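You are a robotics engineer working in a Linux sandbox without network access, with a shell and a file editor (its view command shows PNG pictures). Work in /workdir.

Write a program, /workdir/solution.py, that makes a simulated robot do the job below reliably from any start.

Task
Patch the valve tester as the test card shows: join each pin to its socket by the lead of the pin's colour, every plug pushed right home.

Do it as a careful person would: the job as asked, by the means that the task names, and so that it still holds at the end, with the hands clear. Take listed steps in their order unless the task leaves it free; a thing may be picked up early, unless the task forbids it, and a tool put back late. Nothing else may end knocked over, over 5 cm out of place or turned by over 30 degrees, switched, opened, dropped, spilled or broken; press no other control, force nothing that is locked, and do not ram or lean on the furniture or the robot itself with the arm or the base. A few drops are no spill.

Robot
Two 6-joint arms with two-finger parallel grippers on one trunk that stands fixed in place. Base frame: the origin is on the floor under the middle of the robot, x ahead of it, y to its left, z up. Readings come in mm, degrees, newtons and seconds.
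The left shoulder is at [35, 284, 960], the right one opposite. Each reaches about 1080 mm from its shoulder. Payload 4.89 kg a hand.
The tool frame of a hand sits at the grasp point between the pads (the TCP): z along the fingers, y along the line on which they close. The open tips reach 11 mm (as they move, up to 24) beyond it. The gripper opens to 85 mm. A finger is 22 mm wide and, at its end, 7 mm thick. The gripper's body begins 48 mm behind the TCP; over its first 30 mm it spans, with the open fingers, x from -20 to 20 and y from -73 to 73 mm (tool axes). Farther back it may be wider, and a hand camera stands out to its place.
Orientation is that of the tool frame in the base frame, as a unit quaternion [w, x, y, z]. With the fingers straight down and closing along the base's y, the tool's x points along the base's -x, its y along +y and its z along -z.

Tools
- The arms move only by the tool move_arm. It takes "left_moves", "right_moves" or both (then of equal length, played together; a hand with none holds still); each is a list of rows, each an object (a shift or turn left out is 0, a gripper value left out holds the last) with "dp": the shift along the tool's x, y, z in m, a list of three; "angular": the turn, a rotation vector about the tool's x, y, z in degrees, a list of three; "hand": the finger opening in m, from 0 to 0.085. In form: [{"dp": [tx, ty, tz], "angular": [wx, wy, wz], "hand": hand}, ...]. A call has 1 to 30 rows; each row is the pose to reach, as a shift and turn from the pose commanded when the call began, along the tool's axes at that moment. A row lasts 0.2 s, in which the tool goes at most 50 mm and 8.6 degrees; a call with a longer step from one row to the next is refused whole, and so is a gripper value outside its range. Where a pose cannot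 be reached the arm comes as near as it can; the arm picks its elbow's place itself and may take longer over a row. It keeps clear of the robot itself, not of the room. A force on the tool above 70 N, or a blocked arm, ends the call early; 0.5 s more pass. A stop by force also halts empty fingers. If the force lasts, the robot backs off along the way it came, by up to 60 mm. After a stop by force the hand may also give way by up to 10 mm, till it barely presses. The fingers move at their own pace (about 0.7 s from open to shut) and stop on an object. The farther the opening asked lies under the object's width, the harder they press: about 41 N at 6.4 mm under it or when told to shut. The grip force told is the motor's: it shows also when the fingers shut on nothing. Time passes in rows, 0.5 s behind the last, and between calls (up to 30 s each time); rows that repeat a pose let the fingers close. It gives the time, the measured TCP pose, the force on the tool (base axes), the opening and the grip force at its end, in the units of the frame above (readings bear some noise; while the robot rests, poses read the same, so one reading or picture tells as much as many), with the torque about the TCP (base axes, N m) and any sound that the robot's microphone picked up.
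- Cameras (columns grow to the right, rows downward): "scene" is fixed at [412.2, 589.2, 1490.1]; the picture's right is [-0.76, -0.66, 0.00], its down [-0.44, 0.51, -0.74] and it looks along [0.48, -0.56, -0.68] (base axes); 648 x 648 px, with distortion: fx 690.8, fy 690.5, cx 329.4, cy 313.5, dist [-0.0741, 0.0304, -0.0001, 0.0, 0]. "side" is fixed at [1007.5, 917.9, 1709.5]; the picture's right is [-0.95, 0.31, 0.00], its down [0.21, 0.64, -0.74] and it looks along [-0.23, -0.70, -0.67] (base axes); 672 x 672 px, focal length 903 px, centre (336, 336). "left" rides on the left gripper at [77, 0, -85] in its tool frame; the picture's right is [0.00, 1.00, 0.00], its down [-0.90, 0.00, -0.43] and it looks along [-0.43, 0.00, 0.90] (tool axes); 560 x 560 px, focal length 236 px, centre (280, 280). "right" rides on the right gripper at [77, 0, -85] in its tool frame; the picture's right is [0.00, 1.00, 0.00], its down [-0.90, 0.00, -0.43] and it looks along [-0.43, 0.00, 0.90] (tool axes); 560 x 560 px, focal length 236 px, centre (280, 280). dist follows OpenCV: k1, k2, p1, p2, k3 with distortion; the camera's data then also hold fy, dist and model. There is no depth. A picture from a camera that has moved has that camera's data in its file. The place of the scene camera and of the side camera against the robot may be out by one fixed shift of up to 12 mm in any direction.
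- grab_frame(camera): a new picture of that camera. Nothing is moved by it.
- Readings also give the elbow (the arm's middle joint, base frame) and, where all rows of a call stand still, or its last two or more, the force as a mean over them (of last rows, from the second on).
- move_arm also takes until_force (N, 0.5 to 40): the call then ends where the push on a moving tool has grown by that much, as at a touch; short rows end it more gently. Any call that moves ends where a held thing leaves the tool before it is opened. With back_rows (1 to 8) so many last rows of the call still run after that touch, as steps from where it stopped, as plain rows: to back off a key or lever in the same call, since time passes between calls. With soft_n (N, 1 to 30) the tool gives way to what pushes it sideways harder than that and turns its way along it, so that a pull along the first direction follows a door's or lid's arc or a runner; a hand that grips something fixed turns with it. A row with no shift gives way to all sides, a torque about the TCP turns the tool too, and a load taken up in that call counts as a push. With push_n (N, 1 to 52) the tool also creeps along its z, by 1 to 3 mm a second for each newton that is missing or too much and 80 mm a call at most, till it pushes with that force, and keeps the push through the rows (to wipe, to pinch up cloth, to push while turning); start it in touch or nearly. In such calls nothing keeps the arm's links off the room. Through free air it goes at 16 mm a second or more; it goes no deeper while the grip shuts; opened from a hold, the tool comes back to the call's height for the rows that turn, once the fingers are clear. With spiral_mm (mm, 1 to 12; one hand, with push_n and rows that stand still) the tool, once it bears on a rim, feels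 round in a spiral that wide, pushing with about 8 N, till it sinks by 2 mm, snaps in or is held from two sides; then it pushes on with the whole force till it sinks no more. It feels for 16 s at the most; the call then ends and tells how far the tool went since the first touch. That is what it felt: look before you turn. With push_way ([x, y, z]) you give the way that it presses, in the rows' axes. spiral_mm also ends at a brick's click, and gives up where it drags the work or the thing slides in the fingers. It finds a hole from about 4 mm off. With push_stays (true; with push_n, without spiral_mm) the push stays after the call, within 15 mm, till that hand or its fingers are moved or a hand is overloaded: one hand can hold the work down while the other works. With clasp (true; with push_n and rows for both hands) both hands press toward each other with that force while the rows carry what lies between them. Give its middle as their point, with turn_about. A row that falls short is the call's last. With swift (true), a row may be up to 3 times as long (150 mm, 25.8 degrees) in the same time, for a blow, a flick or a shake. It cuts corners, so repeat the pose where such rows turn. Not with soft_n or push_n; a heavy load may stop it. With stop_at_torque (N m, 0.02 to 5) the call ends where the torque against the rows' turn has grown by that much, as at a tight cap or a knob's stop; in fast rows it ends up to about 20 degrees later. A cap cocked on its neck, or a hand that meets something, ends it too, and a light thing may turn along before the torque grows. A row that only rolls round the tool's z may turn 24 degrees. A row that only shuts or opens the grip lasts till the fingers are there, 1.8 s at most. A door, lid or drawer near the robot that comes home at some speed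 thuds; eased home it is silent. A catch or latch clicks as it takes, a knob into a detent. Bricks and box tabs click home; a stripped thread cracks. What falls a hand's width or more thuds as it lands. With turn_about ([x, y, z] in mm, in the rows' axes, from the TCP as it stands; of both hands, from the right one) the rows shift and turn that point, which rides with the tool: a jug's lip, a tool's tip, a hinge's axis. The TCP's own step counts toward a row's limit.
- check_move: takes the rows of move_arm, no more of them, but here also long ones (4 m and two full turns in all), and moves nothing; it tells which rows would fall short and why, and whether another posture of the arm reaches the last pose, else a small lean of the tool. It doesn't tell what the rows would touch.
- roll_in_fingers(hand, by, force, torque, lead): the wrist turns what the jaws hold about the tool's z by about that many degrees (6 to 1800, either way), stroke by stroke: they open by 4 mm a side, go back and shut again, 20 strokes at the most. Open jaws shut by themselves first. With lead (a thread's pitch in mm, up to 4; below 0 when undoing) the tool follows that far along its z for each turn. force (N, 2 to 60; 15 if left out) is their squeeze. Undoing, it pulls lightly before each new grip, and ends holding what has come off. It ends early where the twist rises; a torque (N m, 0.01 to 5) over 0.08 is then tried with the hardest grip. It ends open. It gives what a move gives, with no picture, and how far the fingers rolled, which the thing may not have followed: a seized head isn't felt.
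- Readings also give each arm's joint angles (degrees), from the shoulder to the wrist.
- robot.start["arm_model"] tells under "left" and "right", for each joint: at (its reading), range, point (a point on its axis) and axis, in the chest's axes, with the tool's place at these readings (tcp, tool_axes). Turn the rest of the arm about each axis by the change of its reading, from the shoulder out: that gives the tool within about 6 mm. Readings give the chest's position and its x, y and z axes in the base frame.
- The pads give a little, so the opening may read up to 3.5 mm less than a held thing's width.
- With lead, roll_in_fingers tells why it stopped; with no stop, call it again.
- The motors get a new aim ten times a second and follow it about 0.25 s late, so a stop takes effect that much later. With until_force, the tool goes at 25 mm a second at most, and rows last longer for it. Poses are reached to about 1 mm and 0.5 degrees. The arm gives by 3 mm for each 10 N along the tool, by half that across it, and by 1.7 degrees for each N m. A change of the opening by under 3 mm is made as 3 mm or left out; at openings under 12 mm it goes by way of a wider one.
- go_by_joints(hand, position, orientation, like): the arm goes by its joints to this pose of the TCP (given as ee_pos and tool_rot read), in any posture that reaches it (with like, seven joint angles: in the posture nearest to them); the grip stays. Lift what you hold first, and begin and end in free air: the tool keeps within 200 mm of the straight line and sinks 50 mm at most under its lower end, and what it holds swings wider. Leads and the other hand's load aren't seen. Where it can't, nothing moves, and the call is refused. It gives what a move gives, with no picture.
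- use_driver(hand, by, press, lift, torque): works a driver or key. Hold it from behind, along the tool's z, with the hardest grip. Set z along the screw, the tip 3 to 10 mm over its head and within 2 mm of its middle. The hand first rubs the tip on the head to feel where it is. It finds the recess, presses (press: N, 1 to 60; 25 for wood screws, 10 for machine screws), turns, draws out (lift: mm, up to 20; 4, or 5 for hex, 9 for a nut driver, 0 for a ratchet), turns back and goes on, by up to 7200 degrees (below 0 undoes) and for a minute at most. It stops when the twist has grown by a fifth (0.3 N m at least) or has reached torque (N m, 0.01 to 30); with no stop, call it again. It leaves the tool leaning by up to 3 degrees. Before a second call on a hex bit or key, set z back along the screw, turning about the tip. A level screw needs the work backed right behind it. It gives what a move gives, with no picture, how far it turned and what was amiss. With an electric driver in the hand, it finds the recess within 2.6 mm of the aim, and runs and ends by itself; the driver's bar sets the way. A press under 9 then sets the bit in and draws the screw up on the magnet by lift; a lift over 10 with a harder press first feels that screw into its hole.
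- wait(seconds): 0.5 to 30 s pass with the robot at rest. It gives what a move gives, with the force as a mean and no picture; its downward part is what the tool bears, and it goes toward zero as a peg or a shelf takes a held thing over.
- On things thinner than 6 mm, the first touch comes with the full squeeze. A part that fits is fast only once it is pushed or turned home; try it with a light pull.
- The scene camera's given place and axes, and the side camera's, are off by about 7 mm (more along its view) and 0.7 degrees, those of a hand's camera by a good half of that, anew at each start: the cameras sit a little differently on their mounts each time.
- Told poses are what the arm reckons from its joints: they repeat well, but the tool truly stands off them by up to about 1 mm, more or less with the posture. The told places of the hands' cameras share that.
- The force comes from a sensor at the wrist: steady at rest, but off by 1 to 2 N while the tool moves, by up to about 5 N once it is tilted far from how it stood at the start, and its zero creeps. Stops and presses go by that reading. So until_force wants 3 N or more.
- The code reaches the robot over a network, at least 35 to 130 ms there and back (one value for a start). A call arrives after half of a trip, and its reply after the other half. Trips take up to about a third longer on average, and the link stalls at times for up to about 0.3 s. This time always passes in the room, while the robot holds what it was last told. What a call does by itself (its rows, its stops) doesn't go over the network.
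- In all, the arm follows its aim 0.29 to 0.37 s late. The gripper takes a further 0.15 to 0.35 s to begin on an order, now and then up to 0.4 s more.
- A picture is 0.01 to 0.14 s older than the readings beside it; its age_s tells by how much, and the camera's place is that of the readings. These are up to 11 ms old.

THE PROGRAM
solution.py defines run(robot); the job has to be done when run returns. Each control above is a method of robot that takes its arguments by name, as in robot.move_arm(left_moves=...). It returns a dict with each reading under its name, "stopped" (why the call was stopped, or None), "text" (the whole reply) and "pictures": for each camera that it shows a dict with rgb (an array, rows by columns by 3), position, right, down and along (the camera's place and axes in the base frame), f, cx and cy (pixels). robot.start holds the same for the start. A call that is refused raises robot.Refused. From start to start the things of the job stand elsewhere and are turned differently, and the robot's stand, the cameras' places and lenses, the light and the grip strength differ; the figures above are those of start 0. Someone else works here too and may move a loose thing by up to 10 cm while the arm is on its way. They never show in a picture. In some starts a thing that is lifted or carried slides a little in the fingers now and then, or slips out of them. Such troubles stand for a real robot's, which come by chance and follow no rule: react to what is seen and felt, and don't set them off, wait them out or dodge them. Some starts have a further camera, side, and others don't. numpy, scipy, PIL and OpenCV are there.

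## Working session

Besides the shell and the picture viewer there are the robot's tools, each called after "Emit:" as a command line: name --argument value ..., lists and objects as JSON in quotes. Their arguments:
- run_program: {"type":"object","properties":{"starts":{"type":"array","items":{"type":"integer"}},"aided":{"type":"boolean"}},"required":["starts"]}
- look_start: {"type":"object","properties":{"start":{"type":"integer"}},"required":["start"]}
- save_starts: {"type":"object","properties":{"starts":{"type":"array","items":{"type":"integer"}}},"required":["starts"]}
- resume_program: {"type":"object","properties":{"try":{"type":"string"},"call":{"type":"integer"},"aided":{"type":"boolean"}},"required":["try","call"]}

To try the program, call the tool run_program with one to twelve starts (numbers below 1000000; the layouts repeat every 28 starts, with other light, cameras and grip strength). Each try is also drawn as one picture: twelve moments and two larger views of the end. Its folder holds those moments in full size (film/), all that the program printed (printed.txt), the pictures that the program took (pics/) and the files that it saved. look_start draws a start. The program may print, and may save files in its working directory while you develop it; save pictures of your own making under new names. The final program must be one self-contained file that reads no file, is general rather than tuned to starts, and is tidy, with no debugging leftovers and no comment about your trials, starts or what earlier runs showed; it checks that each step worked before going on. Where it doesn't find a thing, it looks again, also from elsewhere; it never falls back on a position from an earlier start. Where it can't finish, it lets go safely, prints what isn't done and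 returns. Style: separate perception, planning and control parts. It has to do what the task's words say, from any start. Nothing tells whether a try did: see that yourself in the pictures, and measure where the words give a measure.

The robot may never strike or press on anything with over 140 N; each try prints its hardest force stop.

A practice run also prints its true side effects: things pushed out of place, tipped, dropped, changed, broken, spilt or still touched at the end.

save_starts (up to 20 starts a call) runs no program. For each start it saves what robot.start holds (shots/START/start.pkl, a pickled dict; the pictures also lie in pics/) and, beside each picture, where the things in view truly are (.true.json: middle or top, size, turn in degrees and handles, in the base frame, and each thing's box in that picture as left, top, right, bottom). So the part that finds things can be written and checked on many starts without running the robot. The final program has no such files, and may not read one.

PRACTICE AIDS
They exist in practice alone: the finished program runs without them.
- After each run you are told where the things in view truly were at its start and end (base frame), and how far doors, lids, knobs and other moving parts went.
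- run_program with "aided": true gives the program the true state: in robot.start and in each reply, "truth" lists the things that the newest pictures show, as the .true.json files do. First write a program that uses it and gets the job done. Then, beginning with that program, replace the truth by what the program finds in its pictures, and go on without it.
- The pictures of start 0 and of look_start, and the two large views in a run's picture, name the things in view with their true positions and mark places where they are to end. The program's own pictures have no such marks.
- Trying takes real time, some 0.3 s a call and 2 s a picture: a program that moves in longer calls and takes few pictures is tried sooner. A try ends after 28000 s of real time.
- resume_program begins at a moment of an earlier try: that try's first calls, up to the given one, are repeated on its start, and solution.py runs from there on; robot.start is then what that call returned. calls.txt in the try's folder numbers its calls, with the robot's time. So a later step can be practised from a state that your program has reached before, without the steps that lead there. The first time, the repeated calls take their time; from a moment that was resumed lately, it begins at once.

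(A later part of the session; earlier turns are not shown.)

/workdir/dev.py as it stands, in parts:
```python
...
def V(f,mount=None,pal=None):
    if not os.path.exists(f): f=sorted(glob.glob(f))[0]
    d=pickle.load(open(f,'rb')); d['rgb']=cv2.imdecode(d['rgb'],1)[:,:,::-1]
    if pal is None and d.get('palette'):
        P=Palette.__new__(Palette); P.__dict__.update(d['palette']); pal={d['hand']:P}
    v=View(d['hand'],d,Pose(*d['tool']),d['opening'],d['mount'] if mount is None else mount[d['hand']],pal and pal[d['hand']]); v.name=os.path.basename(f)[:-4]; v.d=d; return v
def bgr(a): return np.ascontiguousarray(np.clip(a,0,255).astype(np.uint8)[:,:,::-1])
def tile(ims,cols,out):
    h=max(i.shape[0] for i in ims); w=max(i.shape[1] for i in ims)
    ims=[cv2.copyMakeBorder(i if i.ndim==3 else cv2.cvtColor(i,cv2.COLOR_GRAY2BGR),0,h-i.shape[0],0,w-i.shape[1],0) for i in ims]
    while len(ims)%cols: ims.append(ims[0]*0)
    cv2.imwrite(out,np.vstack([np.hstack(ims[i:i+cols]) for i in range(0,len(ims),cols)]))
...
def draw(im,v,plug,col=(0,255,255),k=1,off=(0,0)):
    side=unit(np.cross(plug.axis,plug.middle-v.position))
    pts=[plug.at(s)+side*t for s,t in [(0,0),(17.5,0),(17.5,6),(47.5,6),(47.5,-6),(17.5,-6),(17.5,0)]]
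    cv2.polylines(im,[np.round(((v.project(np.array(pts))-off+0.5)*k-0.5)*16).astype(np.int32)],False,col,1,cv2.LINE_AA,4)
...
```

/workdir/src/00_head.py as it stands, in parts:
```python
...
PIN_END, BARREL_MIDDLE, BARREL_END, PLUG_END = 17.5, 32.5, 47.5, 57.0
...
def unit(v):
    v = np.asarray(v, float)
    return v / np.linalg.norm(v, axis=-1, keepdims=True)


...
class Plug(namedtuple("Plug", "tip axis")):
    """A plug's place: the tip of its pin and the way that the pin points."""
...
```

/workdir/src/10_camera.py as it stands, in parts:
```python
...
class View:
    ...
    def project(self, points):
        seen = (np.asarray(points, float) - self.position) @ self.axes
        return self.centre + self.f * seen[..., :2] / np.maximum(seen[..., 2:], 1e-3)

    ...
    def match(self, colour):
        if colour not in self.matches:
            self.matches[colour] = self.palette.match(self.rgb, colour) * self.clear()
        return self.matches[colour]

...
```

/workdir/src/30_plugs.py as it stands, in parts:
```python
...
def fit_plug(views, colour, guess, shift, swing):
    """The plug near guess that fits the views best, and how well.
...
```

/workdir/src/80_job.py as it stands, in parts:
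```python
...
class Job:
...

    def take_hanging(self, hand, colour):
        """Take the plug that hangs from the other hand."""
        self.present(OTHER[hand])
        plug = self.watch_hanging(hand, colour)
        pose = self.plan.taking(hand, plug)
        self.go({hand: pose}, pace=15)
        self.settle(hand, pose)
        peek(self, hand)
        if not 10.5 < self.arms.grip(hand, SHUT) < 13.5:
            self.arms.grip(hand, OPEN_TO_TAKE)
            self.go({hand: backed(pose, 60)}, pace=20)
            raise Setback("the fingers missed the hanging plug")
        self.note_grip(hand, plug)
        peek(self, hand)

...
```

Emit:
run_program --starts '[1,2,4,5,6,7,19,25]' --aided true

```text
start 1: the program ran to its end; ended at 658 s after 256 calls; force stops 0; side effects: vt purple lead b is still touched; picture: runs/007_start1/film.png
truly, at the start (base frame, mm): brown test lead middle [720.0, 199.0, 743.0]; brown test plug middle [683.0, 119.0, 746.0], turned -14.0 degrees; brown test plug middle [716.0, 111.0, 746.0], turned -14.0 degrees; red test lead middle [872.0, -358.0, 743.0]; red test plug middle [848.0, -274.0, 746.0], turned 5.0 degrees; red test plug middle [882.0, -271.0, 746.0], turned 5.0 degrees; orange test lead middle [932.0, 292.0, 743.0]; orange test plug middle [915.0, 206.0, 746.0], turned 0.0 degrees; orange test plug middle [949.0, 206.0, 746.0], turned 0.0 degrees; yellow test lead middle [699.0, -349.0, 743.0]; yellow test plug middle [682.0, -263.0, 746.0], turned 0.0 degrees; yellow test plug middle [716.0, -263.0, 746.0], turned 0.0 degrees; green test lead middle [807.0, 302.0, 743.0]; green test plug middle [771.0, 223.0, 746.0], turned -13.0 degrees; green test plug middle [804.0, 215.0, 746.0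], turned -13.0 degrees; blue test lead middle [960.0, -344.0, 743.0]
truly, at the end (base frame, mm): brown test lead middle [720.0, 199.0, 743.0]; brown test plug middle [683.0, 119.0, 746.0], turned -14.0 degrees; brown test plug middle [716.0, 111.0, 746.0], turned -14.0 degrees; red test lead middle [872.0, -358.0, 743.0]; red test plug middle [848.0, -274.0, 746.0], turned 5.0 degrees; red test plug middle [882.0, -271.0, 746.0], turned 5.0 degrees; orange test lead middle [932.0, 292.0, 743.0]; orange test plug middle [915.0, 206.0, 746.0], turned 0.0 degrees; orange test plug middle [949.0, 206.0, 746.0], turned 0.0 degrees; yellow test lead middle [699.0, -349.0, 743.0]; yellow test plug middle [682.0, -263.0, 746.0], turned 0.0 degrees; yellow test plug middle [716.0, -263.0, 746.0], turned 0.0 degrees; green test lead middle [807.0, 302.0, 743.0]; green test plug middle [771.0, 223.0, 746.0], turned -13.0 degrees; green test plug middle [804.0, 215.0, 746.0], turned -13.0 degrees; blue test lead middle [820.0, -75.0, 873.0]
purple lead: the plug did not go home
purple lead: the plug did not go home
purple lead: the plug did not go home
purple lead: the plug did not go home
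purple lead: the plug did not go home
purple lead: the plug did not go home
purple lead: the plug did not go home
purple lead: the plug did not go home
purple lead: the plug did not go home
failed ['_purple'] Setback('the plug did not go home')

start 2: the program ran to its end; ended at 202 s after 169 calls; force stops 0; side effects: none; picture: runs/007_start2/film.png
truly, at the start (base frame, mm): brown test lead middle [712.0, 197.0, 743.0]; brown test plug middle [700.0, 111.0, 746.0], turned 3.0 degrees; brown test plug middle [734.0, 112.0, 746.0], turned 3.0 degrees; red test lead middle [866.0, -448.0, 743.0]; red test plug middle [846.0, -363.0, 746.0], turned 2.0 degrees; red test plug middle [880.0, -362.0, 746.0], turned 2.0 degrees; orange test lead middle [929.0, 206.0, 743.0]; orange test plug middle [916.0, 120.0, 746.0], turned 3.0 degrees; orange test plug middle [950.0, 121.0, 746.0], turned 3.0 degrees; yellow test lead middle [696.0, -463.0, 743.0]; yellow test plug middle [696.0, -375.0, 746.0], turned -11.0 degrees; yellow test plug middle [729.0, -382.0, 746.0], turned -11.0 degrees; green test lead middle [791.0, 204.0, 743.0]; green test plug middle [779.0, 118.0, 746.0], turned 3.0 degrees; green test plug middle [813.0, 120.0, 746.0], turned 3.0 degrees; blue test lead middle [997.0, -464.0, 743.0]
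truly, at the end (base frame, mm): brown test lead middle [712.0, 197.0, 743.0]; brown test plug middle [700.0, 111.0, 746.0], turned 3.0 degrees; brown test plug middle [734.0, 112.0, 746.0], turned 3.0 degrees; red test lead middle [866.0, -448.0, 743.0]; red test plug middle [846.0, -363.0, 746.0], turned 2.0 degrees; red test plug middle [880.0, -362.0, 746.0], turned 2.0 degrees; orange test lead middle [929.0, 206.0, 743.0]; orange test plug middle [916.0, 120.0, 746.0], turned 3.0 degrees; orange test plug middle [950.0, 121.0, 746.0], turned 3.0 degrees; yellow test lead middle [696.0, -463.0, 743.0]; yellow test plug middle [696.0, -375.0, 746.0], turned -11.0 degrees; yellow test plug middle [729.0, -382.0, 746.0], turned -11.0 degrees; green test lead middle [791.0, 204.0, 743.0]; green test plug middle [779.0, 118.0, 746.0], turned 3.0 degrees; green test plug middle [813.0, 120.0, 746.0], turned 3.0 degrees; blue test lead middle [997.0, -464.0, 743.0]
blue lead: the lead is not in sight
blue lead: the lead is not in sight
blue lead: the lead is not in sight
blue lead: the lead is not in sight
blue lead: the lead is not in sight
blue lead: the lead is not in sight
blue lead: the lead is not in sight
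blue lead: the lead is not in sight
blue lead: the lead is not in sight
failed ['_blue'] Setback('the lead is not in sight')

start 4: the program ran to its end; ended at 648 s after 320 calls; force stops 1, the hardest at 112 N; side effects: vt yellow lead a is still touched; picture: runs/007_start4/film.png
truly, at the start (base frame, mm): brown test lead middle [692.0, 194.0, 743.0]; brown test plug middle [658.0, 113.0, 746.0], turned -11.0 degrees; brown test plug middle [692.0, 107.0, 746.0], turned -11.0 degrees; red test lead middle [811.0, -358.0, 743.0]; red test plug middle [798.0, -272.0, 746.0], turned -3.0 degrees; red test plug middle [832.0, -273.0, 746.0], turned -3.0 degrees; orange test lead middle [887.0, 294.0, 743.0]; orange test plug middle [869.0, 209.0, 746.0], turned -1.0 degrees; orange test plug middle [903.0, 208.0, 746.0], turned -1.0 degrees; yellow test lead middle [641.0, -216.0, 743.0]; yellow test plug middle [647.0, -129.0, 746.0], turned -15.0 degrees; yellow test plug middle [679.0, -137.0, 746.0], turned -15.0 degrees; green test lead middle [760.0, 327.0, 743.0]; green test plug middle [725.0, 248.0, 746.0], turned -13.0 degrees; green test plug middle [758.0, 240.0, 746.0], turned -13.0 degrees; blue test lead middle [891.0, -330.0, 743.0]
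truly, at the end (base frame, mm): brown test lead middle [692.0, 194.0, 743.0]; brown test plug middle [658.0, 113.0, 746.0], turned -11.0 degrees; brown test plug middle [692.0, 107.0, 746.0], turned -11.0 degrees; red test lead middle [811.0, -358.0, 743.0]; red test plug middle [798.0, -272.0, 746.0], turned -3.0 degrees; red test plug middle [832.0, -273.0, 746.0], turned -3.0 degrees; orange test lead middle [887.0, 294.0, 743.0]; orange test plug middle [869.0, 209.0, 746.0], turned -1.0 degrees; orange test plug middle [903.0, 208.0, 746.0], turned -1.0 degrees; yellow test lead middle [799.0, -41.0, 895.0]; yellow test plug middle [798.0, 20.0, 832.0], turned -127.0 degrees; yellow test plug middle [851.0, -81.0, 811.0], turned 127.0 degrees; green test lead middle [760.0, 327.0, 743.0]; green test plug middle [725.0, 248.0, 746.0], turned -13.0 degrees; green test plug middle [758.0, 240.0, 746.0], turned -13.0 degrees; blue test lead middle [821.0, -83.0, 856.0]
yellow lead: the lead is not where it was
yellow lead: the lead is not where it was
yellow lead: the lead is not where it was
yellow lead: the plug did not go home
yellow lead: the plug did not go home
yellow lead: the plug did not go home
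yellow lead: the plug did not go home
yellow lead: the plug did not go home
yellow lead: the plug did not go home
failed ['_yellow'] Setback('the plug did not go home')

start 5: the program ran to its end; ended at 204 s after 169 calls; force stops 0; side effects: none; picture: runs/007_start5/film.png
truly, at the start (base frame, mm): brown test lead middle [641.0, 149.0, 743.0]; brown test plug middle [628.0, 63.0, 746.0], turned 3.0 degrees; brown test plug middle [662.0, 65.0, 746.0], turned 3.0 degrees; red test lead middle [812.0, -498.0, 743.0]; red test plug middle [794.0, -412.0, 746.0], turned 1.0 degrees; red test plug middle [828.0, -412.0, 746.0], turned 1.0 degrees; orange test lead middle [883.0, 134.0, 743.0]; orange test plug middle [863.0, 49.0, 746.0], turned -2.0 degrees; orange test plug middle [897.0, 48.0, 746.0], turned -2.0 degrees; yellow test lead middle [644.0, -390.0, 743.0]; yellow test plug middle [650.0, -303.0, 746.0], turned -15.0 degrees; yellow test plug middle [682.0, -312.0, 746.0], turned -15.0 degrees; green test lead middle [716.0, 125.0, 743.0]; green test plug middle [723.0, 38.0, 746.0], turned 15.0 degrees; green test plug middle [755.0, 47.0, 746.0], turned 15.0 degrees; blue test lead middle [864.0, -507.0, 743.0]
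truly, at the end (base frame, mm): brown test lead middle [641.0, 149.0, 743.0]; brown test plug middle [628.0, 63.0, 746.0], turned 3.0 degrees; brown test plug middle [662.0, 65.0, 746.0], turned 3.0 degrees; red test lead middle [812.0, -498.0, 743.0]; red test plug middle [794.0, -412.0, 746.0], turned 1.0 degrees; red test plug middle [828.0, -412.0, 746.0], turned 1.0 degrees; orange test lead middle [883.0, 134.0, 743.0]; orange test plug middle [863.0, 49.0, 746.0], turned -2.0 degrees; orange test plug middle [897.0, 48.0, 746.0], turned -2.0 degrees; yellow test lead middle [644.0, -390.0, 743.0]; yellow test plug middle [650.0, -303.0, 746.0], turned -15.0 degrees; yellow test plug middle [682.0, -312.0, 746.0], turned -15.0 degrees; green test lead middle [716.0, 125.0, 743.0]; green test plug middle [723.0, 38.0, 746.0], turned 15.0 degrees; green test plug middle [755.0, 47.0, 746.0], turned 15.0 degrees; blue test lead middle [864.0, -507.0, 743.0]
blue lead: the lead is not in sight
blue lead: the lead is not in sight
blue lead: the lead is not in sight
blue lead: the lead is not in sight
blue lead: the lead is not in sight
blue lead: the lead is not in sight
blue lead: the lead is not in sight
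blue lead: the lead is not in sight
blue lead: the lead is not in sight
failed ['_blue'] Setback('the lead is not in sight')

start 6: the program ran to its end; ended at 739 s after 307 calls; force stops 2, the hardest at 70 N; side effects: vt yellow lead a is still touched; vt yellow lead is still touched; picture: runs/007_start6/film.png
truly, at the start (base frame, mm): brown test lead middle [684.0, 160.0, 743.0]; brown test plug middle [675.0, 74.0, 746.0], turned 5.0 degrees; brown test plug middle [708.0, 77.0, 746.0], turned 5.0 degrees; red test lead middle [814.0, -421.0, 743.0]; red test plug middle [795.0, -336.0, 746.0], turned 1.0 degrees; red test plug middle [829.0, -335.0, 746.0], turned 1.0 degrees; orange test lead middle [883.0, 242.0, 743.0]; orange test plug middle [865.0, 157.0, 746.0], turned 0.0 degrees; orange test plug middle [899.0, 156.0, 746.0], turned 0.0 degrees; yellow test lead middle [637.0, -427.0, 743.0]; yellow test plug middle [653.0, -341.0, 746.0], turned -22.0 degrees; yellow test plug middle [684.0, -353.0, 746.0], turned -21.0 degrees; green test lead middle [739.0, 251.0, 743.0]; green test plug middle [722.0, 165.0, 746.0], turned 0.0 degrees; green test plug middle [756.0, 165.0, 746.0], turned 0.0 degrees; blue test lead middle [955.0, -398.0, 743.0]
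truly, at the end (base frame, mm): brown test lead middle [684.0, 160.0, 743.0]; brown test plug middle [675.0, 74.0, 746.0], turned 5.0 degrees; brown test plug middle [708.0, 77.0, 746.0], turned 5.0 degrees; red test lead middle [814.0, -421.0, 743.0]; red test plug middle [795.0, -336.0, 746.0], turned 1.0 degrees; red test plug middle [829.0, -335.0, 746.0], turned 1.0 degrees; orange test lead middle [883.0, 242.0, 743.0]; orange test plug middle [865.0, 157.0, 746.0], turned 0.0 degrees; orange test plug middle [899.0, 156.0, 746.0], turned 0.0 degrees; yellow test lead middle [771.0, -84.0, 867.0]; yellow test plug middle [797.0, -44.0, 825.0], turned -105.0 degrees; yellow test plug middle [840.0, -140.0, 811.0], turned 119.0 degrees; green test lead middle [739.0, 251.0, 743.0]; green test plug middle [722.0, 165.0, 746.0], turned 0.0 degrees; green test plug middle [756.0, 165.0, 746.0], turned 0.0 degrees; blue test lead middle [811.0, -144.0, 854.0]
yellow lead: the plug did not go home
yellow lead: the plug did not go home
yellow lead: the plug did not go home
yellow lead: the plug did not go home
yellow lead: the plug did not go home
yellow lead: the plug did not go home
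yellow lead: the plug did not go home
yellow lead: the plug did not go home
yellow lead: the plug did not go home
failed ['_yellow'] Setback('the plug did not go home')

start 7: the program ran to its end; ended at 197 s after 169 calls; force stops 0; side effects: none; picture: runs/007_start7/film.png
truly, at the start (base frame, mm): brown test lead middle [681.0, 113.0, 743.0]; brown test plug middle [684.0, 26.0, 746.0], turned 13.0 degrees; brown test plug middle [717.0, 34.0, 746.0], turned 13.0 degrees; red test lead middle [866.0, -444.0, 743.0]; red test plug middle [851.0, -358.0, 746.0], turned -2.0 degrees; red test plug middle [885.0, -359.0, 746.0], turned -1.0 degrees; orange test lead middle [932.0, 192.0, 743.0]; orange test plug middle [915.0, 106.0, 746.0], turned 0.0 degrees; orange test plug middle [949.0, 106.0, 746.0], turned 0.0 degrees; yellow test lead middle [733.0, -349.0, 743.0]; yellow test plug middle [696.0, -270.0, 746.0], turned 14.0 degrees; yellow test plug middle [729.0, -262.0, 746.0], turned 14.0 degrees; green test lead middle [761.0, 201.0, 743.0]; green test plug middle [771.0, 114.0, 746.0], turned 18.0 degrees; green test plug middle [803.0, 125.0, 746.0], turned 18.0 degrees; blue test lead middle [961.0, -478.0, 743.0]
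truly, at the end (base frame, mm): brown test lead middle [681.0, 113.0, 743.0]; brown test plug middle [684.0, 26.0, 746.0], turned 13.0 degrees; brown test plug middle [717.0, 34.0, 746.0], turned 13.0 degrees; red test lead middle [866.0, -444.0, 743.0]; red test plug middle [851.0, -358.0, 746.0], turned -2.0 degrees; red test plug middle [885.0, -359.0, 746.0], turned -1.0 degrees; orange test lead middle [932.0, 192.0, 743.0]; orange test plug middle [915.0, 106.0, 746.0], turned 0.0 degrees; orange test plug middle [949.0, 106.0, 746.0], turned 0.0 degrees; yellow test lead middle [733.0, -349.0, 743.0]; yellow test plug middle [696.0, -270.0, 746.0], turned 14.0 degrees; yellow test plug middle [729.0, -262.0, 746.0], turned 14.0 degrees; green test lead middle [761.0, 201.0, 743.0]; green test plug middle [771.0, 114.0, 746.0], turned 18.0 degrees; green test plug middle [803.0, 125.0, 746.0], turned 18.0 degrees; blue test lead middle [961.0, -478.0, 743.0]
blue lead: the lead is not in sight
blue lead: the lead is not in sight
blue lead: the lead is not in sight
blue lead: the lead is not in sight
blue lead: the lead is not in sight
blue lead: the lead is not in sight
blue lead: the lead is not in sight
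blue lead: the lead is not in sight
blue lead: the lead is not in sight
failed ['_blue'] Setback('the lead is not in sight')

start 19: the program ran to its end; ended at 660 s after 391 calls; force stops 0; side effects: vt grey lead a is still touched; picture: runs/007_start19/film.png
truly, at the start (base frame, mm): brown test lead middle [733.0, 127.0, 745.0]; brown test plug middle [698.0, 48.0, 746.0], turned -16.0 degrees; brown test plug middle [730.0, 39.0, 746.0], turned -16.0 degrees; red test lead middle [868.0, -404.0, 743.0]; red test plug middle [850.0, -318.0, 746.0], turned 0.0 degrees; red test plug middle [884.0, -318.0, 746.0], turned 0.0 degrees; orange test lead middle [932.0, 242.0, 743.0]; orange test plug middle [915.0, 156.0, 746.0], turned 0.0 degrees; orange test plug middle [949.0, 156.0, 746.0], turned 0.0 degrees; yellow test lead middle [723.0, -423.0, 743.0]; yellow test plug middle [698.0, -339.0, 746.0], turned 6.0 degrees; yellow test plug middle [733.0, -336.0, 746.0], turned 5.0 degrees; green test lead middle [680.0, 210.0, 743.0]; green test plug middle [697.0, 124.0, 746.0], turned 23.0 degrees; green test plug middle [729.0, 138.0, 746.0], turned 23.0 degrees; blue test lead middle [949.0, -427.0, 743.0]
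truly, at the end (base frame, mm): brown test lead middle [733.0, 127.0, 745.0]; brown test plug middle [698.0, 48.0, 746.0], turned -16.0 degrees; brown test plug middle [730.0, 39.0, 746.0], turned -16.0 degrees; red test lead middle [868.0, -404.0, 743.0]; red test plug middle [850.0, -318.0, 746.0], turned 0.0 degrees; red test plug middle [884.0, -318.0, 746.0], turned 0.0 degrees; orange test lead middle [932.0, 242.0, 743.0]; orange test plug middle [915.0, 156.0, 746.0], turned 0.0 degrees; orange test plug middle [949.0, 156.0, 746.0], turned 0.0 degrees; yellow test lead middle [722.0, -423.0, 743.0]; yellow test plug middle [697.0, -339.0, 746.0], turned 7.0 degrees; yellow test plug middle [714.0, -340.0, 746.0], turned 19.0 degrees; green test lead middle [680.0, 210.0, 743.0]; green test plug middle [697.0, 124.0, 746.0], turned 23.0 degrees; green test plug middle [729.0, 138.0, 746.0], turned 23.0 degrees; blue test lead middle [829.0, -128.0, 872.0]
purple lead: the fingers missed the plug
grey lead: no plug hangs from the hand
grey lead: no plug hangs from the hand
grey lead: no plug hangs from the hand
grey lead: no plug hangs from the hand
grey lead: no plug hangs from the hand
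grey lead: no plug hangs from the hand
grey lead: no plug hangs from the hand
grey lead: no plug hangs from the hand
grey lead: no plug hangs from the hand
failed ['_grey'] Setback('no plug hangs from the hand')

start 25: the program ran to its end; ended at 457 s after 268 calls; force stops 0; side effects: none; picture: runs/007_start25/film.png
truly, at the start (base frame, mm): brown test lead middle [742.0, 202.0, 745.0]; brown test plug middle [702.0, 129.0, 746.0], turned -23.0 degrees; brown test plug middle [733.0, 115.0, 746.0], turned -23.0 degrees; red test lead middle [860.0, -322.0, 743.0]; red test plug middle [845.0, -236.0, 746.0], turned -1.0 degrees; red test plug middle [879.0, -237.0, 746.0], turned -1.0 degrees; orange test lead middle [932.0, 292.0, 743.0]; orange test plug middle [915.0, 206.0, 746.0], turned 0.0 degrees; orange test plug middle [949.0, 206.0, 746.0], turned 0.0 degrees; yellow test lead middle [686.0, -248.0, 743.0]; yellow test plug middle [686.0, -161.0, 746.0], turned -11.0 degrees; yellow test plug middle [719.0, -168.0, 746.0], turned -11.0 degrees; green test lead middle [708.0, 289.0, 743.0]; green test plug middle [690.0, 204.0, 746.0], turned -1.0 degrees; green test plug middle [724.0, 203.0, 746.0], turned -1.0 degrees; blue test lead middle [1043.0, -320.0, 743.0]
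truly, at the end (base frame, mm): brown test lead middle [742.0, 202.0, 745.0]; brown test plug middle [702.0, 129.0, 746.0], turned -23.0 degrees; brown test plug middle [733.0, 115.0, 746.0], turned -23.0 degrees; red test lead middle [860.0, -322.0, 743.0]; red test plug middle [845.0, -236.0, 746.0], turned -1.0 degrees; red test plug middle [879.0, -237.0, 746.0], turned -1.0 degrees; orange test lead middle [932.0, 292.0, 743.0]; orange test plug middle [915.0, 206.0, 746.0], turned 0.0 degrees; orange test plug middle [949.0, 206.0, 746.0], turned 0.0 degrees; yellow test lead middle [686.0, -248.0, 743.0]; yellow test plug middle [686.0, -161.0, 746.0], turned -11.0 degrees; yellow test plug middle [719.0, -168.0, 746.0], turned -11.0 degrees; green test lead middle [708.0, 289.0, 743.0]; green test plug middle [690.0, 204.0, 746.0], turned -1.0 degrees; green test plug middle [724.0, 203.0, 746.0], turned -1.0 degrees; blue test lead middle [825.0, -68.0, 872.0]
yellow lead: the lead is not where it was
yellow lead: the lead is not where it was
yellow lead: the lead is not where it was
yellow lead: the lead is not where it was
yellow lead: the lead is not where it was
yellow lead: the lead is not where it was
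yellow lead: the lead is not where it was
yellow lead: the lead is not where it was
yellow lead: the lead is not where it was
failed ['_yellow'] Setback('the lead is not where it was')
```

```bash
cd /workdir && for s in 1 2 4 5 6 7 19 25; do echo "#### $s"; grep -E "^(calibrated|room|INSERT|follow)" runs/007_start$s/log.txt | grep -v "again" | cut -c1-170 | awk '!/^follow/ || n++<2' | head -14; done; grep -n -B3 -A3 "force on the tool went\|above 70\|overload" runs/007_start4/log.txt | cut -c1-250 | head -30
```

```text
#### 1
calibrated [810.8 -16.9 782.5] 0.74 {left: [ 0.3  1.3  0.6 -0.3  0.2  0.3], right: [ 4.8 -4.1  5.5  0.4 -0.  -0.2]} [13, 15, 15, 15, 15, 15, 15, 17, 16, 16, 16] 0.47
room [1020.2  -57.9  847.2] 0.40 652.00 -592.00
follow left [-0.4  0.8  0. ] -0.15 9
follow right [-0.7 -0.4  0. ] -0.11 15
INSERT blue left [1, 5] 55.00 touch -6.70 pushed -18.30 True [0.6 0.6 0.2]
INSERT blue right [0, 5] -15.00 touch -2.69 pushed -19.15 True [1.1 0.1 0.4]
INSERT purple left [1, 4] 55.00 touch -2.66 pushed -20.32 True [1.  1.3 0.4]
INSERT purple right [0, 6] -15.00 touch -2.04 pushed -2.45 False [-0.7  0.1 -0.3]
INSERT purple right [0, 6] -15.00 touch -2.72 pushed -2.85 False [ 0.  -0.2  0. ]
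INSERT purple right [0, 6] -15.00 touch -2.99 pushed -3.18 False [-0.3 -0.4 -0.1]
INSERT purple right [0, 6] -15.00 touch -3.51 pushed -3.62 False [-0.2 -0.1 -0.1]
INSERT purple right [0, 6] -15.00 touch -3.77 pushed -3.84 False [-0.3 -0.5 -0.1]
INSERT purple right [0, 6] -15.00 touch -3.78 pushed -3.76 False [-0.4  0.  -0.1]
INSERT purple right [0, 6] -15.00 touch -3.82 pushed -3.88 False [ 0.  -0.3  0. ]
#### 2
calibrated [ 798.5 -131.8  782.6] 9.25 {left: [ 2.   1.6  4.9 -0.3 -0.6  0.2], right: [ 4.6  2.8 -9.2  0.9  0.2 -0.2]} [14, 15, 14, 15, 15, 15, 15, 15, 16, 16] 0.51
room [1020.1 -118.   846.9] 0.42 652.00 -96.00
#### 4
calibrated [804.6 -11.2 782.8] -1.28 {left: [1.2 2.9 2.  0.2 0.  0.3], right: [-0.7  2.2  2.3  0.   0.2  0. ]} [14, 16, 15, 16, 15, 16, 15, 15, 15, 16, 15] 0.48
room [984.    5.6 848.3] 0.35 604.00 -592.00
follow left [0.6 0.2 0. ] -0.23 9
follow right [1.8 0.4 0. ] -0.03 14
INSERT blue left [1, 5] 55.00 touch -1.42 pushed -19.17 True [0.7 2.6 0.3]
INSERT blue right [0, 5] -15.00 touch -1.30 pushed -8.33 False [ 4.3 -1.3  1.6]
INSERT purple left [1, 4] 55.00 touch 0.23 pushed -18.15 True [1.5 3.5 0.5]
INSERT purple right [0, 6] -15.00 touch -1.27 pushed -19.20 True [ 3.  -0.8  1.1]
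INSERT yellow right [1, 6] -75.00 touch -1.56 pushed -18.85 True [ 0.7 -1.7  0.3]
INSERT yellow left [0, 3] 15.00 touch 0.35 pushed -2.49 False [0.3 1.2 0.1]
INSERT yellow left [0, 3] 15.00 touch -11.46 pushed -23.04 False [-0.8  1.1 -0.3]
INSERT yellow left [0, 3] 15.00 touch -12.74 pushed -22.98 False [-0.5  1.4 -0.2]
INSERT yellow left [0, 3] 15.00 touch -12.23 pushed -22.93 False [-0.6  1.4 -0.2]
INSERT yellow left [0, 3] 15.00 touch -11.94 pushed -23.13 False [-1.3  1.1 -0.5]
#### 5
calibrated [ 775.8 -177.9  782.5] -2.13 {left: [-1.   2.4  2.8 -0.3 -0.3  0.3], right: [ 0.2  4.3  0.1 -0.   0.4  0.1]} [14, 15, 15, 15, 15, 17, 17, 16, 17, 17] 0.48
room [ 988.1 -139.9  846.6] 0.42 604.00 -152.00
#### 6
calibrated [791.1 -72.5 782. ] 0.42 {left: [ 3.3  0.7 -8.   0.1 -0.2 -0. ], right: [ 2.3  2.6 -1.3  0.3  0.3  0.5]} [14, 15, 15, 15, 14, 15, 16, 15, 15, 16, 16] 0.54
room [998.  -45.8 841.5] 0.38 600.00 -644.00
follow left [-0.4 -0.   0. ] -0.31 9
follow right [1.2 0.4 0. ] 0.03 14
INSERT blue left [1, 5] 55.00 touch 0.32 pushed -16.65 True [-0.6 -1.5 -0.2]
INSERT blue right [0, 5] -15.00 touch -2.52 pushed -19.30 True [ 1.5 -1.1  0.6]
INSERT purple left [1, 4] 55.00 touch -4.96 pushed -17.27 True [0.5 0.5 0.2]
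INSERT purple right [0, 6] -15.00 touch -1.58 pushed -19.51 True [ 3.2 -1.3  1.1]
INSERT yellow right [1, 6] -75.00 touch -2.57 pushed -18.63 True [ 0.7 -0.4  0.3]
INSERT yellow left [0, 3] 15.00 touch -0.27 pushed -3.60 False [ 3.1 -4.6  1.1]
INSERT yellow left [0, 3] 15.00 touch -12.25 pushed -23.21 False [-0.2  1.1 -0.1]
INSERT yellow left [0, 3] 15.00 touch -12.28 pushed -23.48 False [-1.2 -0.3 -0.5]
INSERT yellow left [0, 3] 15.00 touch -12.13 pushed -23.17 False [-0.2 -0.1 -0.1]
INSERT yellow left [0, 3] 15.00 touch -12.05 pushed -23.42 False [1.2 0.4 0.4]
#### 7
calibrated [ 832.2 -114.9  782.5] 2.15 {left: [-2.   4.5  5.7  0.   0.3  0.2], right: [-0.8 -4.5 -3.4  0.4 -0.5  0.4]} [14, 17, 17, 16, 17, 14, 15, 14, 15, 15] 0.49
room [1050.6 -160.3  841.4] 0.35 652.00 -80.00
#### 19
calibrated [828.  -69.5 782.6] -6.27 {left: [ 4.3 -2.4  5.5 -0.   0.6 -0.3], right: [ 1.4 -1.8  0.6  0.2  0.3  0.2]} [14, 15, 15, 15, 15, 15, 15, 15, 15, 15] 0.57
room [1051.3 -135.7  840.3] 0.34 652.00 -644.00
follow left [ 1.2 -0.5  0. ] -0.09 9
follow right [0.3 0.9 0. ] 0.02 15
INSERT blue left [1, 5] 55.00 touch -5.35 pushed -17.63 True [0.8 0.5 0.3]
INSERT blue right [0, 5] -15.00 touch -0.57 pushed -7.26 False [ 4.6 -3.2  1.7]
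INSERT purple left [1, 4] 55.00 touch 0.89 pushed -16.99 True [1.4 1.3 0.5]
INSERT purple right [0, 6] -15.00 touch -1.03 pushed -6.96 False [ 5.1 -3.   1.8]
#### 25
calibrated [821.4  -8.5 782. ] -2.96 {left: [ 4.6 -5.7 -6.8 -0.2  0.2 -0. ], right: [ 0.2  1.1  7.2  0.4  0.1 -0.3]} [13, 15, 15, 16, 15, 15, 17, 17, 15, 16, 16] 0.50
room [1054.    27.7  839.7] 0.41 652.00 -592.00
follow left [ 1.4 -0.2  0. ] -0.20 9
follow right [-0.7 -0.4  0. ] -0.07 15
INSERT blue left [1, 5] 55.00 touch -1.65 pushed -18.42 True [1.3 0.  0.5]
INSERT blue right [0, 5] -15.00 touch -6.69 pushed -19.08 True [ 0.7 -0.4  0.2]
INSERT purple left [1, 4] 55.00 touch -5.91 pushed -18.17 True [ 1.2 -0.3  0.4]
INSERT purple right [0, 6] -15.00 touch -1.24 pushed -19.27 True [ 2.8 -1.3  1. ]
```

```bash
cd /workdir && R=runs/007_start1; grep -n -A16 "plug_second" $R/log.txt | sed -n 18,42p | cut -c1-420; cat > crop.py <<'E'
from dev import *
# crop.py out cols x0 y0 x1 y1 k files...
out,cols=sys.argv[1],int(sys.argv[2]); x0,y0,x1,y1,k=map(int,sys.argv[3:8]); ims=[]
for f in sys.argv[8:]:
    im=bgr(V(f).rgb) if f.endswith('pkl') else cv2.imread(f)
    im=cv2.resize(im[y0:y1,x0:x1],None,fx=k,fy=k,interpolation=cv2.INTER_CUBIC)
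    im=(255*(im/255.)**0.75).astype(np.uint8)
    cv2.putText(im,f.split('start')[-1][:-4].replace('take_hanging','th').replace('plug_in','pi'),(2,12),0,0.4,(255,255,255),1); ims.append(im)
tile(ims,cols,out)
E
ls $R | grep purple | head -30
```

```text
--
177:   [144] plug_second t=264.4 real=341 n=10  R [786.9 -87.4 832.4] e=0.6/0.1 F=[ 0.2 -0.6 -0.7] o=12.0  
178-   [145] snap s052_right_plug_in_purple
179-   [146] plug_in t=266.7 real=345 n=10 {'until_force': 4} R [788.4 -86.9 825.2] e=10.0/0.1 F=[-0.1 -0.4  0.1] o=12.0 STOP stopped in row 7 (right hand): the force on the tool changed by as much as was asked; the commanded pose now lies on the row's lin 
180-   [147] plug_in t=284.0 real=381 n=3 {'push_n': 30, 'spiral_mm': 4} R [788.1 -86.8 824.6] e=0.7/0.7 F=[-3.9 -1.6  6.8] o=11.5  [the right tool went since the first touch: [-0.3, 0.1, -0.9]]
181-INSERT purple right [0, 6] -15.00 touch -2.04 pushed -2.45 False [-0.7  0.1 -0.3]
182-   [148] snap s053_right_plug_in_purple
183-   [149] plug_in t=301.4 real=416 n=3 {'push_n': 48, 'spiral_mm': 2} R [789.1 -87.  824.9] e=1.1/1.0 F=[-5.   1.5  5.6] o=11.5  [the right tool went since the first touch: [0.9, 0.0, 0.3]]
184-INSERT again -2.61 False
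185-   [150] snap s054_right_plug_in_purple
186-   [151] plug_in t=302.8 real=420 n=3  R [788.5 -88.3 829.4] e=3.5/0.8 F=[ 0.1 -0.7 -1.2] o=11.5  
187-SETBACK purple the plug did not go home
188-   [153] snap s055_left_patch_purple
189-   [154] snap s056_right_patch_purple
190-   [155] snap s057_scene_patch_purple.jpg
191-   truth []
192:   [156] plug_second t=308.4 real=429 n=13  R [787.  -87.5 831.7] e=0.7/0.4 F=[-0.2 -0.7 -0.6] o=11.5  
193-   [157] snap s058_right_plug_in_purple
194-   [158] plug_in t=310.5 real=433 n=10 {'until_force': 4} R [789.3 -87.3 824.8] e=9.3/0.3 F=[-0.2  0.2  0.3] o=11.5 STOP stopped in row 7 (right hand): the force on the tool changed by as much as was asked; the commanded pose now lies on the row's lin 
195-   [159] plug_in t=327.9 real=465 n=3 {'push_n': 30, 'spiral_mm': 4} R [789.2 -86.9 824.6] e=0.5/1.1 F=[-3.9 -0.5  6.8] o=11.5  [the right tool went since the first touch: [-0.2, 0.3, -0.3]]
196-INSERT purple right [0, 6] -15.00 touch -2.72 pushed -2.85 False [ 0.  -0.2  0. ]
197-   [160] snap s059_right_plug_in_purple
198-   [161] plug_in t=345.0 real=499 n=3 {'push_n': 48, 'spiral_mm': 2} R [789.7 -86.8 824.7] e=0.5/0.4 F=[-3.6  0.7  5.2] o=11.5  [the right tool went since the first touch: [0.7, 0.0, 0.2]]
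199-INSERT again -2.95 False
200-   [162] snap s060_right_plug_in_purple
s036_left_pick_up_purple.pkl
s037_left_pick_up_purple.pkl
s038_right_watch_hanging_purple.pkl
s039_right_watch_hanging_purple.pkl
s040_right_watch_hanging_purple.pkl
s041_right_take_hanging_purple.pkl
s042_right_take_hanging_purple.pkl
s043_left_watch_hanging_purple.pkl
s044_left_watch_hanging_purple.pkl
s045_left_watch_hanging_purple.pkl
s046_left_take_hanging_purple.pkl
s047_left_take_hanging_purple.pkl
s048_left_plug_first_purple.pkl
s049_right_plug_first_purple.pkl
s050_left_plug_in_purple.pkl
s051_left_plug_in_purple.pkl
s052_right_plug_in_purple.pkl
s053_right_plug_in_purple.pkl
s054_right_plug_in_purple.pkl
s055_left_patch_purple.pkl
s056_right_patch_purple.pkl
s057_scene_patch_purple.jpg
s058_right_plug_in_purple.pkl
s059_right_plug_in_purple.pkl
s060_right_plug_in_purple.pkl
s061_left_patch_purple.pkl
s062_right_patch_purple.pkl
s063_scene_patch_purple.jpg
s064_right_plug_in_purple.pkl
s065_right_plug_in_purple.pkl
```

```bash
cd /workdir && R=runs/007_start1; S=runs/007_start6; ls $S | grep yellow | head -24 | tr '\n' ' '; python crop.py v/a.png 6 240 230 320 400 4 $R/s041* $R/s042* $R/s049* $R/s052* $R/s053* $R/s058*
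```

```text
s054_right_pick_up_yellow.pkl s055_right_pick_up_yellow.pkl s056_left_watch_hanging_yellow.pkl s057_left_watch_hanging_yellow.pkl s058_left_watch_hanging_yellow.pkl s059_left_take_hanging_yellow.pkl s060_left_take_hanging_yellow.pkl s061_right_watch_hanging_yellow.pkl s062_right_watch_hanging_yellow.pkl s063_right_watch_hanging_yellow.pkl s064_right_take_hanging_yellow.pkl s065_right_take_hanging_yellow.pkl s066_left_plug_first_yellow.pkl s067_right_plug_first_yellow.pkl s068_right_plug_in_yellow.pkl s069_right_plug_in_yellow.pkl s070_left_plug_in_yellow.pkl s071_left_plug_in_yellow.pkl s072_left_plug_in_yellow.pkl s073_left_patch_yellow.pkl s074_right_patch_yellow.pkl s075_scene_patch_yellow.jpg s076_left_plug_in_yellow.pkl s077_left_plug_in_yellow.pkl 
```

View /workdir/v/a.png

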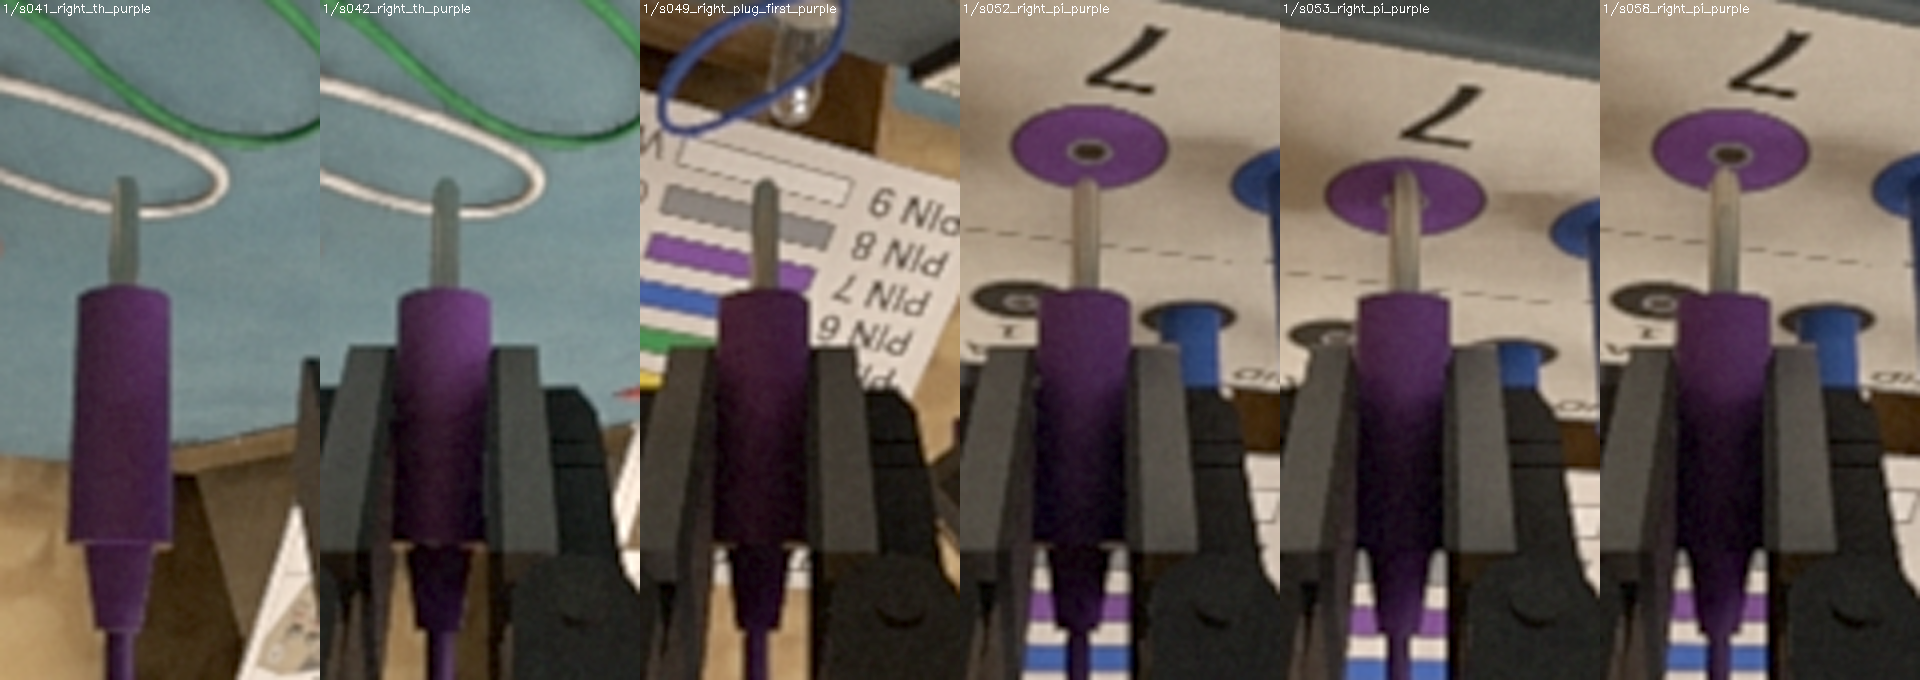

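```bash
cd /workdir && R=runs/007_start4; grep -A14 "INSERT yellow right" $R/log.txt | cut -c1-400 | tail -9;  grep -A22 "INSERT yellow left.*0.35" $R/log.txt | cut -c1-400 | grep -v snap; grep -n "STOP" $R/log.txt | grep -v "changed by\|it sank" | cut -c1-500; grep -n "STOP" runs/007_start6/log.txt | grep -v "changed by\|it sank" | cut -c1-400; S=runs/007_start6;  python crop.py v/a.png 6 240 230 320 400 4 $S/s060* $S/s066* $S/s070* $S/s071* $S/s072* $S/s076*
```

```text
   [243] snap s092_left_plug_in_yellow
   [244] plug_in t=432.8 real=559 n=10 {'until_force': 4} L [782.6  25.6 827.4] e=12.4/0.1 F=[-0.5  0.1  0.5] o=11.6 STOP stopped in row 5 (left hand): the force on the tool changed by as much as was asked; the commanded pose now lies on the row's line 
   [245] plug_in t=450.1 real=596 n=3 {'push_n': 30, 'spiral_mm': 4} L [783.   24.5 824.4] e=3.2/1.2 F=[-1.7 -3.7  8.2] o=11.6  [the left tool went since the first touch: [0.4, -1.1, -2.9]]
INSERT yellow left [0, 3] 15.00 touch 0.35 pushed -2.49 False [0.3 1.2 0.1]
   [246] snap s093_left_plug_in_yellow
   [247] plug_in t=457.6 real=610 n=3 {'push_n': 48, 'spiral_mm': 2} L [787.   22.9 804. ] e=20.8/3.8 F=[-5.1  1.   2.5] o=11.3 STOP stopped in row 3 (left hand): the force on the tool passed its limit at 112 N (the readings are from after the stop); the commande [the left tool went since the first touch: [4.4, -1.5, -20.3], stops so far: 1, the hardest at 112 N]
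INSERT again -22.71 False
   [248] snap s094_left_plug_in_yellow
   [249] plug_in t=460.2 real=616 n=9  L [782.8  25.  831.9] e=2.1/0.2 F=[-0.9  0.  -0.4] o=11.3  [stops so far: 1, the hardest at 112 N]
INSERT yellow left [0, 3] 15.00 touch 0.35 pushed -2.49 False [0.3 1.2 0.1]
   [247] plug_in t=457.6 real=610 n=3 {'push_n': 48, 'spiral_mm': 2} L [787.   22.9 804. ] e=20.8/3.8 F=[-5.1  1.   2.5] o=11.3 STOP stopped in row 3 (left hand): the force on the tool passed its limit at 112 N (the readings are from after the stop); the commande [the left tool went since the first touch: [4.4, -1.5, -20.3], stops so far: 1, the hardest at 112 N]
INSERT again -22.71 False
   [249] plug_in t=460.2 real=616 n=9  L [782.8  25.  831.9] e=2.1/0.2 F=[-0.9  0.  -0.4] o=11.3  [stops so far: 1, the hardest at 112 N]
SETBACK yellow the plug did not go home
   truth [[[798.00, 21.00, 833.00], -128.00, 5], [[851.00, -81.00, 811.00], 126.00, 20]]
   [254] plug_second t=465.5 real=626 n=13  L [780.5  24.8 831.2] e=0.6/0.1 F=[-0.7  0.3 -0.2] o=11.3  [stops so far: 1, the hardest at 112 N]
   [256] plug_in t=468.3 real=631 n=10 {'until_force': 4} L [786.3  25.5 816.2] e=0.8/0.5 F=[-0.5  0.3 -0.1] o=11.3  [stops so far: 1, the hardest at 112 N]
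   [257] plug_in t=476.8 real=645 n=3 {'push_n': 30, 'spiral_mm': 4} L [787.2  24.6 803.7] e=12.6/3.5 F=[-2.   0.   3.1] o=11.3 STOP stopped in row 3 (left hand): it sank and bears again, or is held from two sides; the commanded pose is now the measured one [the left tool went since the first touch: [-2.2, -0.4, -5.5], stops so far: 1, the hardest at 112 N]
INSERT yellow left [0, 3] 15.00 touch -11.46 pushed -23.04 False [-0.8  1.1 -0.3]
   [259] plug_in t=494.1 real=677 n=3 {'push_n': 48, 'spiral_mm': 2} L [787.2  24.6 803.7] e=0.0/0.2 F=[-7.6  2.6  6.4] o=11.3  [the left tool went since the first touch: [0.0, 0.0, 0.0], stops so far: 1, the hardest at 112 N]
INSERT again -23.01 False
   [261] plug_in t=496.7 real=682 n=9  L [782.1  25.1 827.9] e=4.0/0.3 F=[-0.3  0.  -0.7] o=11.3  [stops so far: 1, the hardest at 112 N]
SETBACK yellow the plug did not go home
303:   [247] plug_in t=457.6 real=610 n=3 {'push_n': 48, 'spiral_mm': 2} L [787.   22.9 804. ] e=20.8/3.8 F=[-5.1  1.   2.5] o=11.3 STOP stopped in row 3 (left hand): the force on the tool passed its limit at 112 N (the readings are from after the stop); the commande [the left tool went since the first touch: [4.4, -1.5, -20.3], stops so far: 1, the hardest at 112 N]
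251:   [202] plug_in t=385.3 real=555 n=3 {'push_n': 48, 'spiral_mm': 2} L [774.  -32.1 802.9] e=20.7/5.5 F=[-3.3 -0.4 -0.9] o=11.2 STOP stopped in row 3 (left hand): the force on the tool passed its limit at 70 N (the readings are from after the stop); the commanded [the left tool went since the first touch: [2.0, 0.6, -20.6], stops so far: 1, the hardest at 70 N]
263:   [212] plug_in t=399.6 real=590 n=3 {'push_n': 30, 'spiral_mm': 4} L [773.9 -37.6 803.1] e=11.4/2.4 F=[-3.8 -0.2 -0.8] o=11.2 STOP stopped in row 3 (left hand): the force on the tool passed its limit at 70 N (the readings are from after the stop); the commanded [the left tool went since the first touch: [-1.1, -0.3, -3.6], stops so far: 2, the hardest at 70 N]
```

View /workdir/v/a.png

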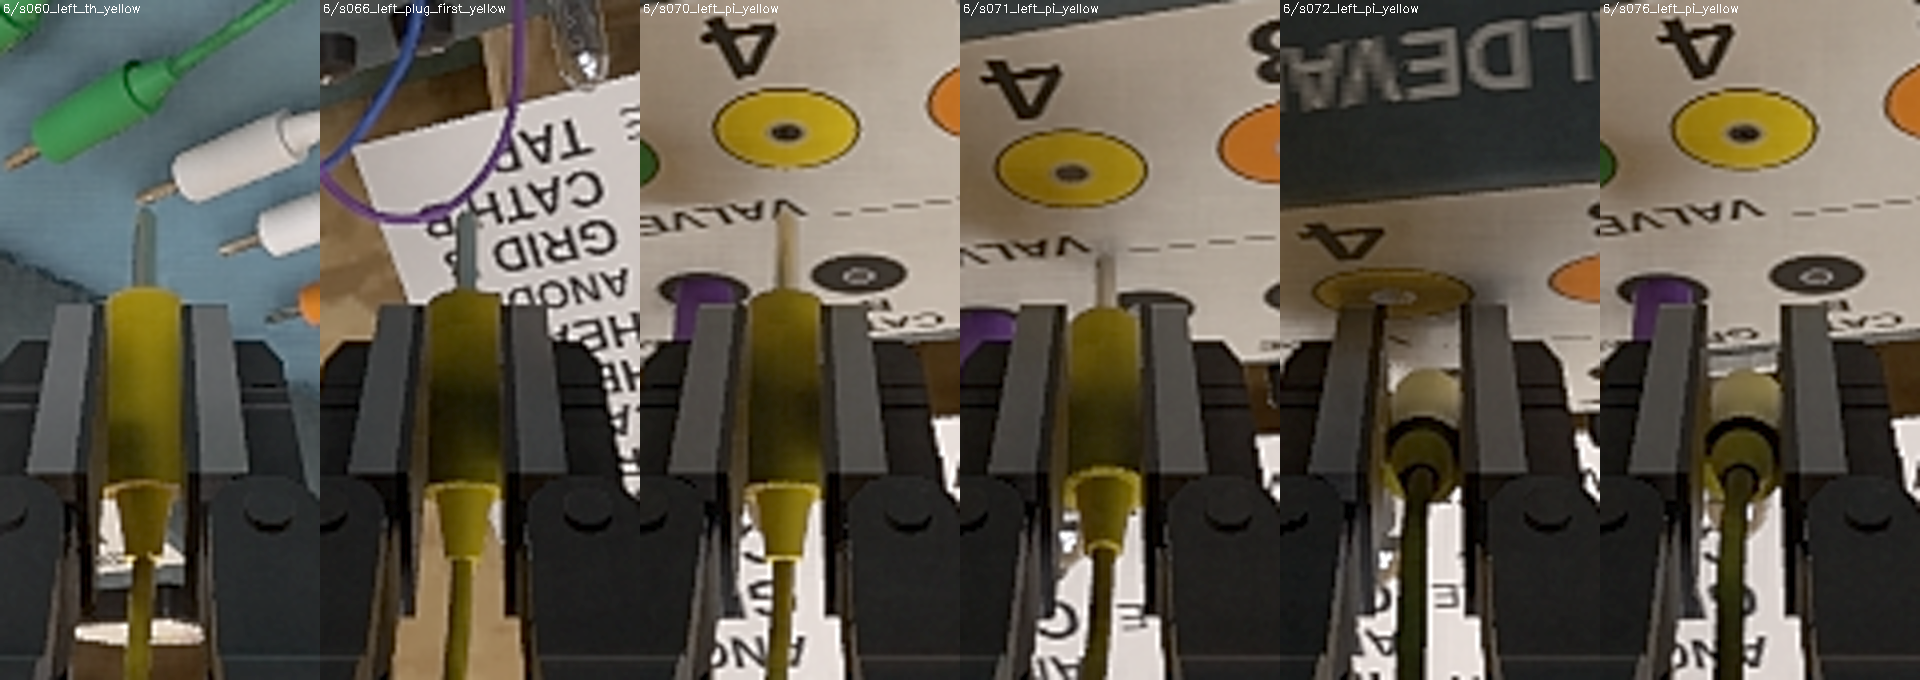

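```bash
cd /workdir && S=runs/007_start6; grep -A40 "===== yellow" $S/log.txt | grep -E "^(hanging|refit|grip)" | cut -c1-200; cat > t12.py <<'E'
from dev import *
S=sys.argv[1]; colour=sys.argv[2]; ns=sys.argv[3].split(','); P=np.array(eval(sys.argv[4]),float); A=unit(eval(sys.argv[5]))
plug=Plug(P+A*BARREL_MIDDLE,A); ims=[]; ms=[]
for n in ns:
    v=V(f'{S}/s{int(n):03d}*'); c=v.project(plug.middle).round().astype(int); off=c-[40,55]; k=4
    for src,dst in ((bgr(v.rgb),ims),(cv2.cvtColor((v.match(colour)*255).astype(np.uint8),cv2.COLOR_GRAY2BGR),ms)):
        im=cv2.resize(src[off[1]:off[1]+110,off[0]:off[0]+80],None,fx=k,fy=k,interpolation=cv2.INTER_CUBIC); draw(im,v,plug,(0,0,255),k,off); dst.append(im)
    print(v.name,v.f,fit_plug([v],colour,plug,(4,4,4),(8,8)))
tile(ims+ms,len(ims),'v/a.png')
E
```

```text
grip right Plug(mid [ 1.2  0.  20. ] ax [1.   0.   0.08])
hanging Plug(mid [734.1 211.7 819.8] ax [-0.07 -0.   -1.  ]) 0.82 expected [728.5 219.8 818.2] held Plug(mid [ 674.2  157.9 1022.2] ax [-0.59 -0.67 -0.46])
refit Plug(mid [734.  212.  820.2] ax [-0.06 -0.02 -1.  ]) 0.83
grip left Plug(mid [ 3.9 -0.  17.6] ax [0.57 0.   0.82])
hanging Plug(mid [729.4 217.6 821.6] ax [-0.01  0.11 -0.99]) 0.88 expected [729.  220.1 819.2] held Plug(mid [ 794.6  258.6 1003.5] ax [ 0.63  0.37 -0.68])
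refit Plug(mid [729.1 217.5 821.6] ax [-0.03  0.1  -0.99]) 0.89
```

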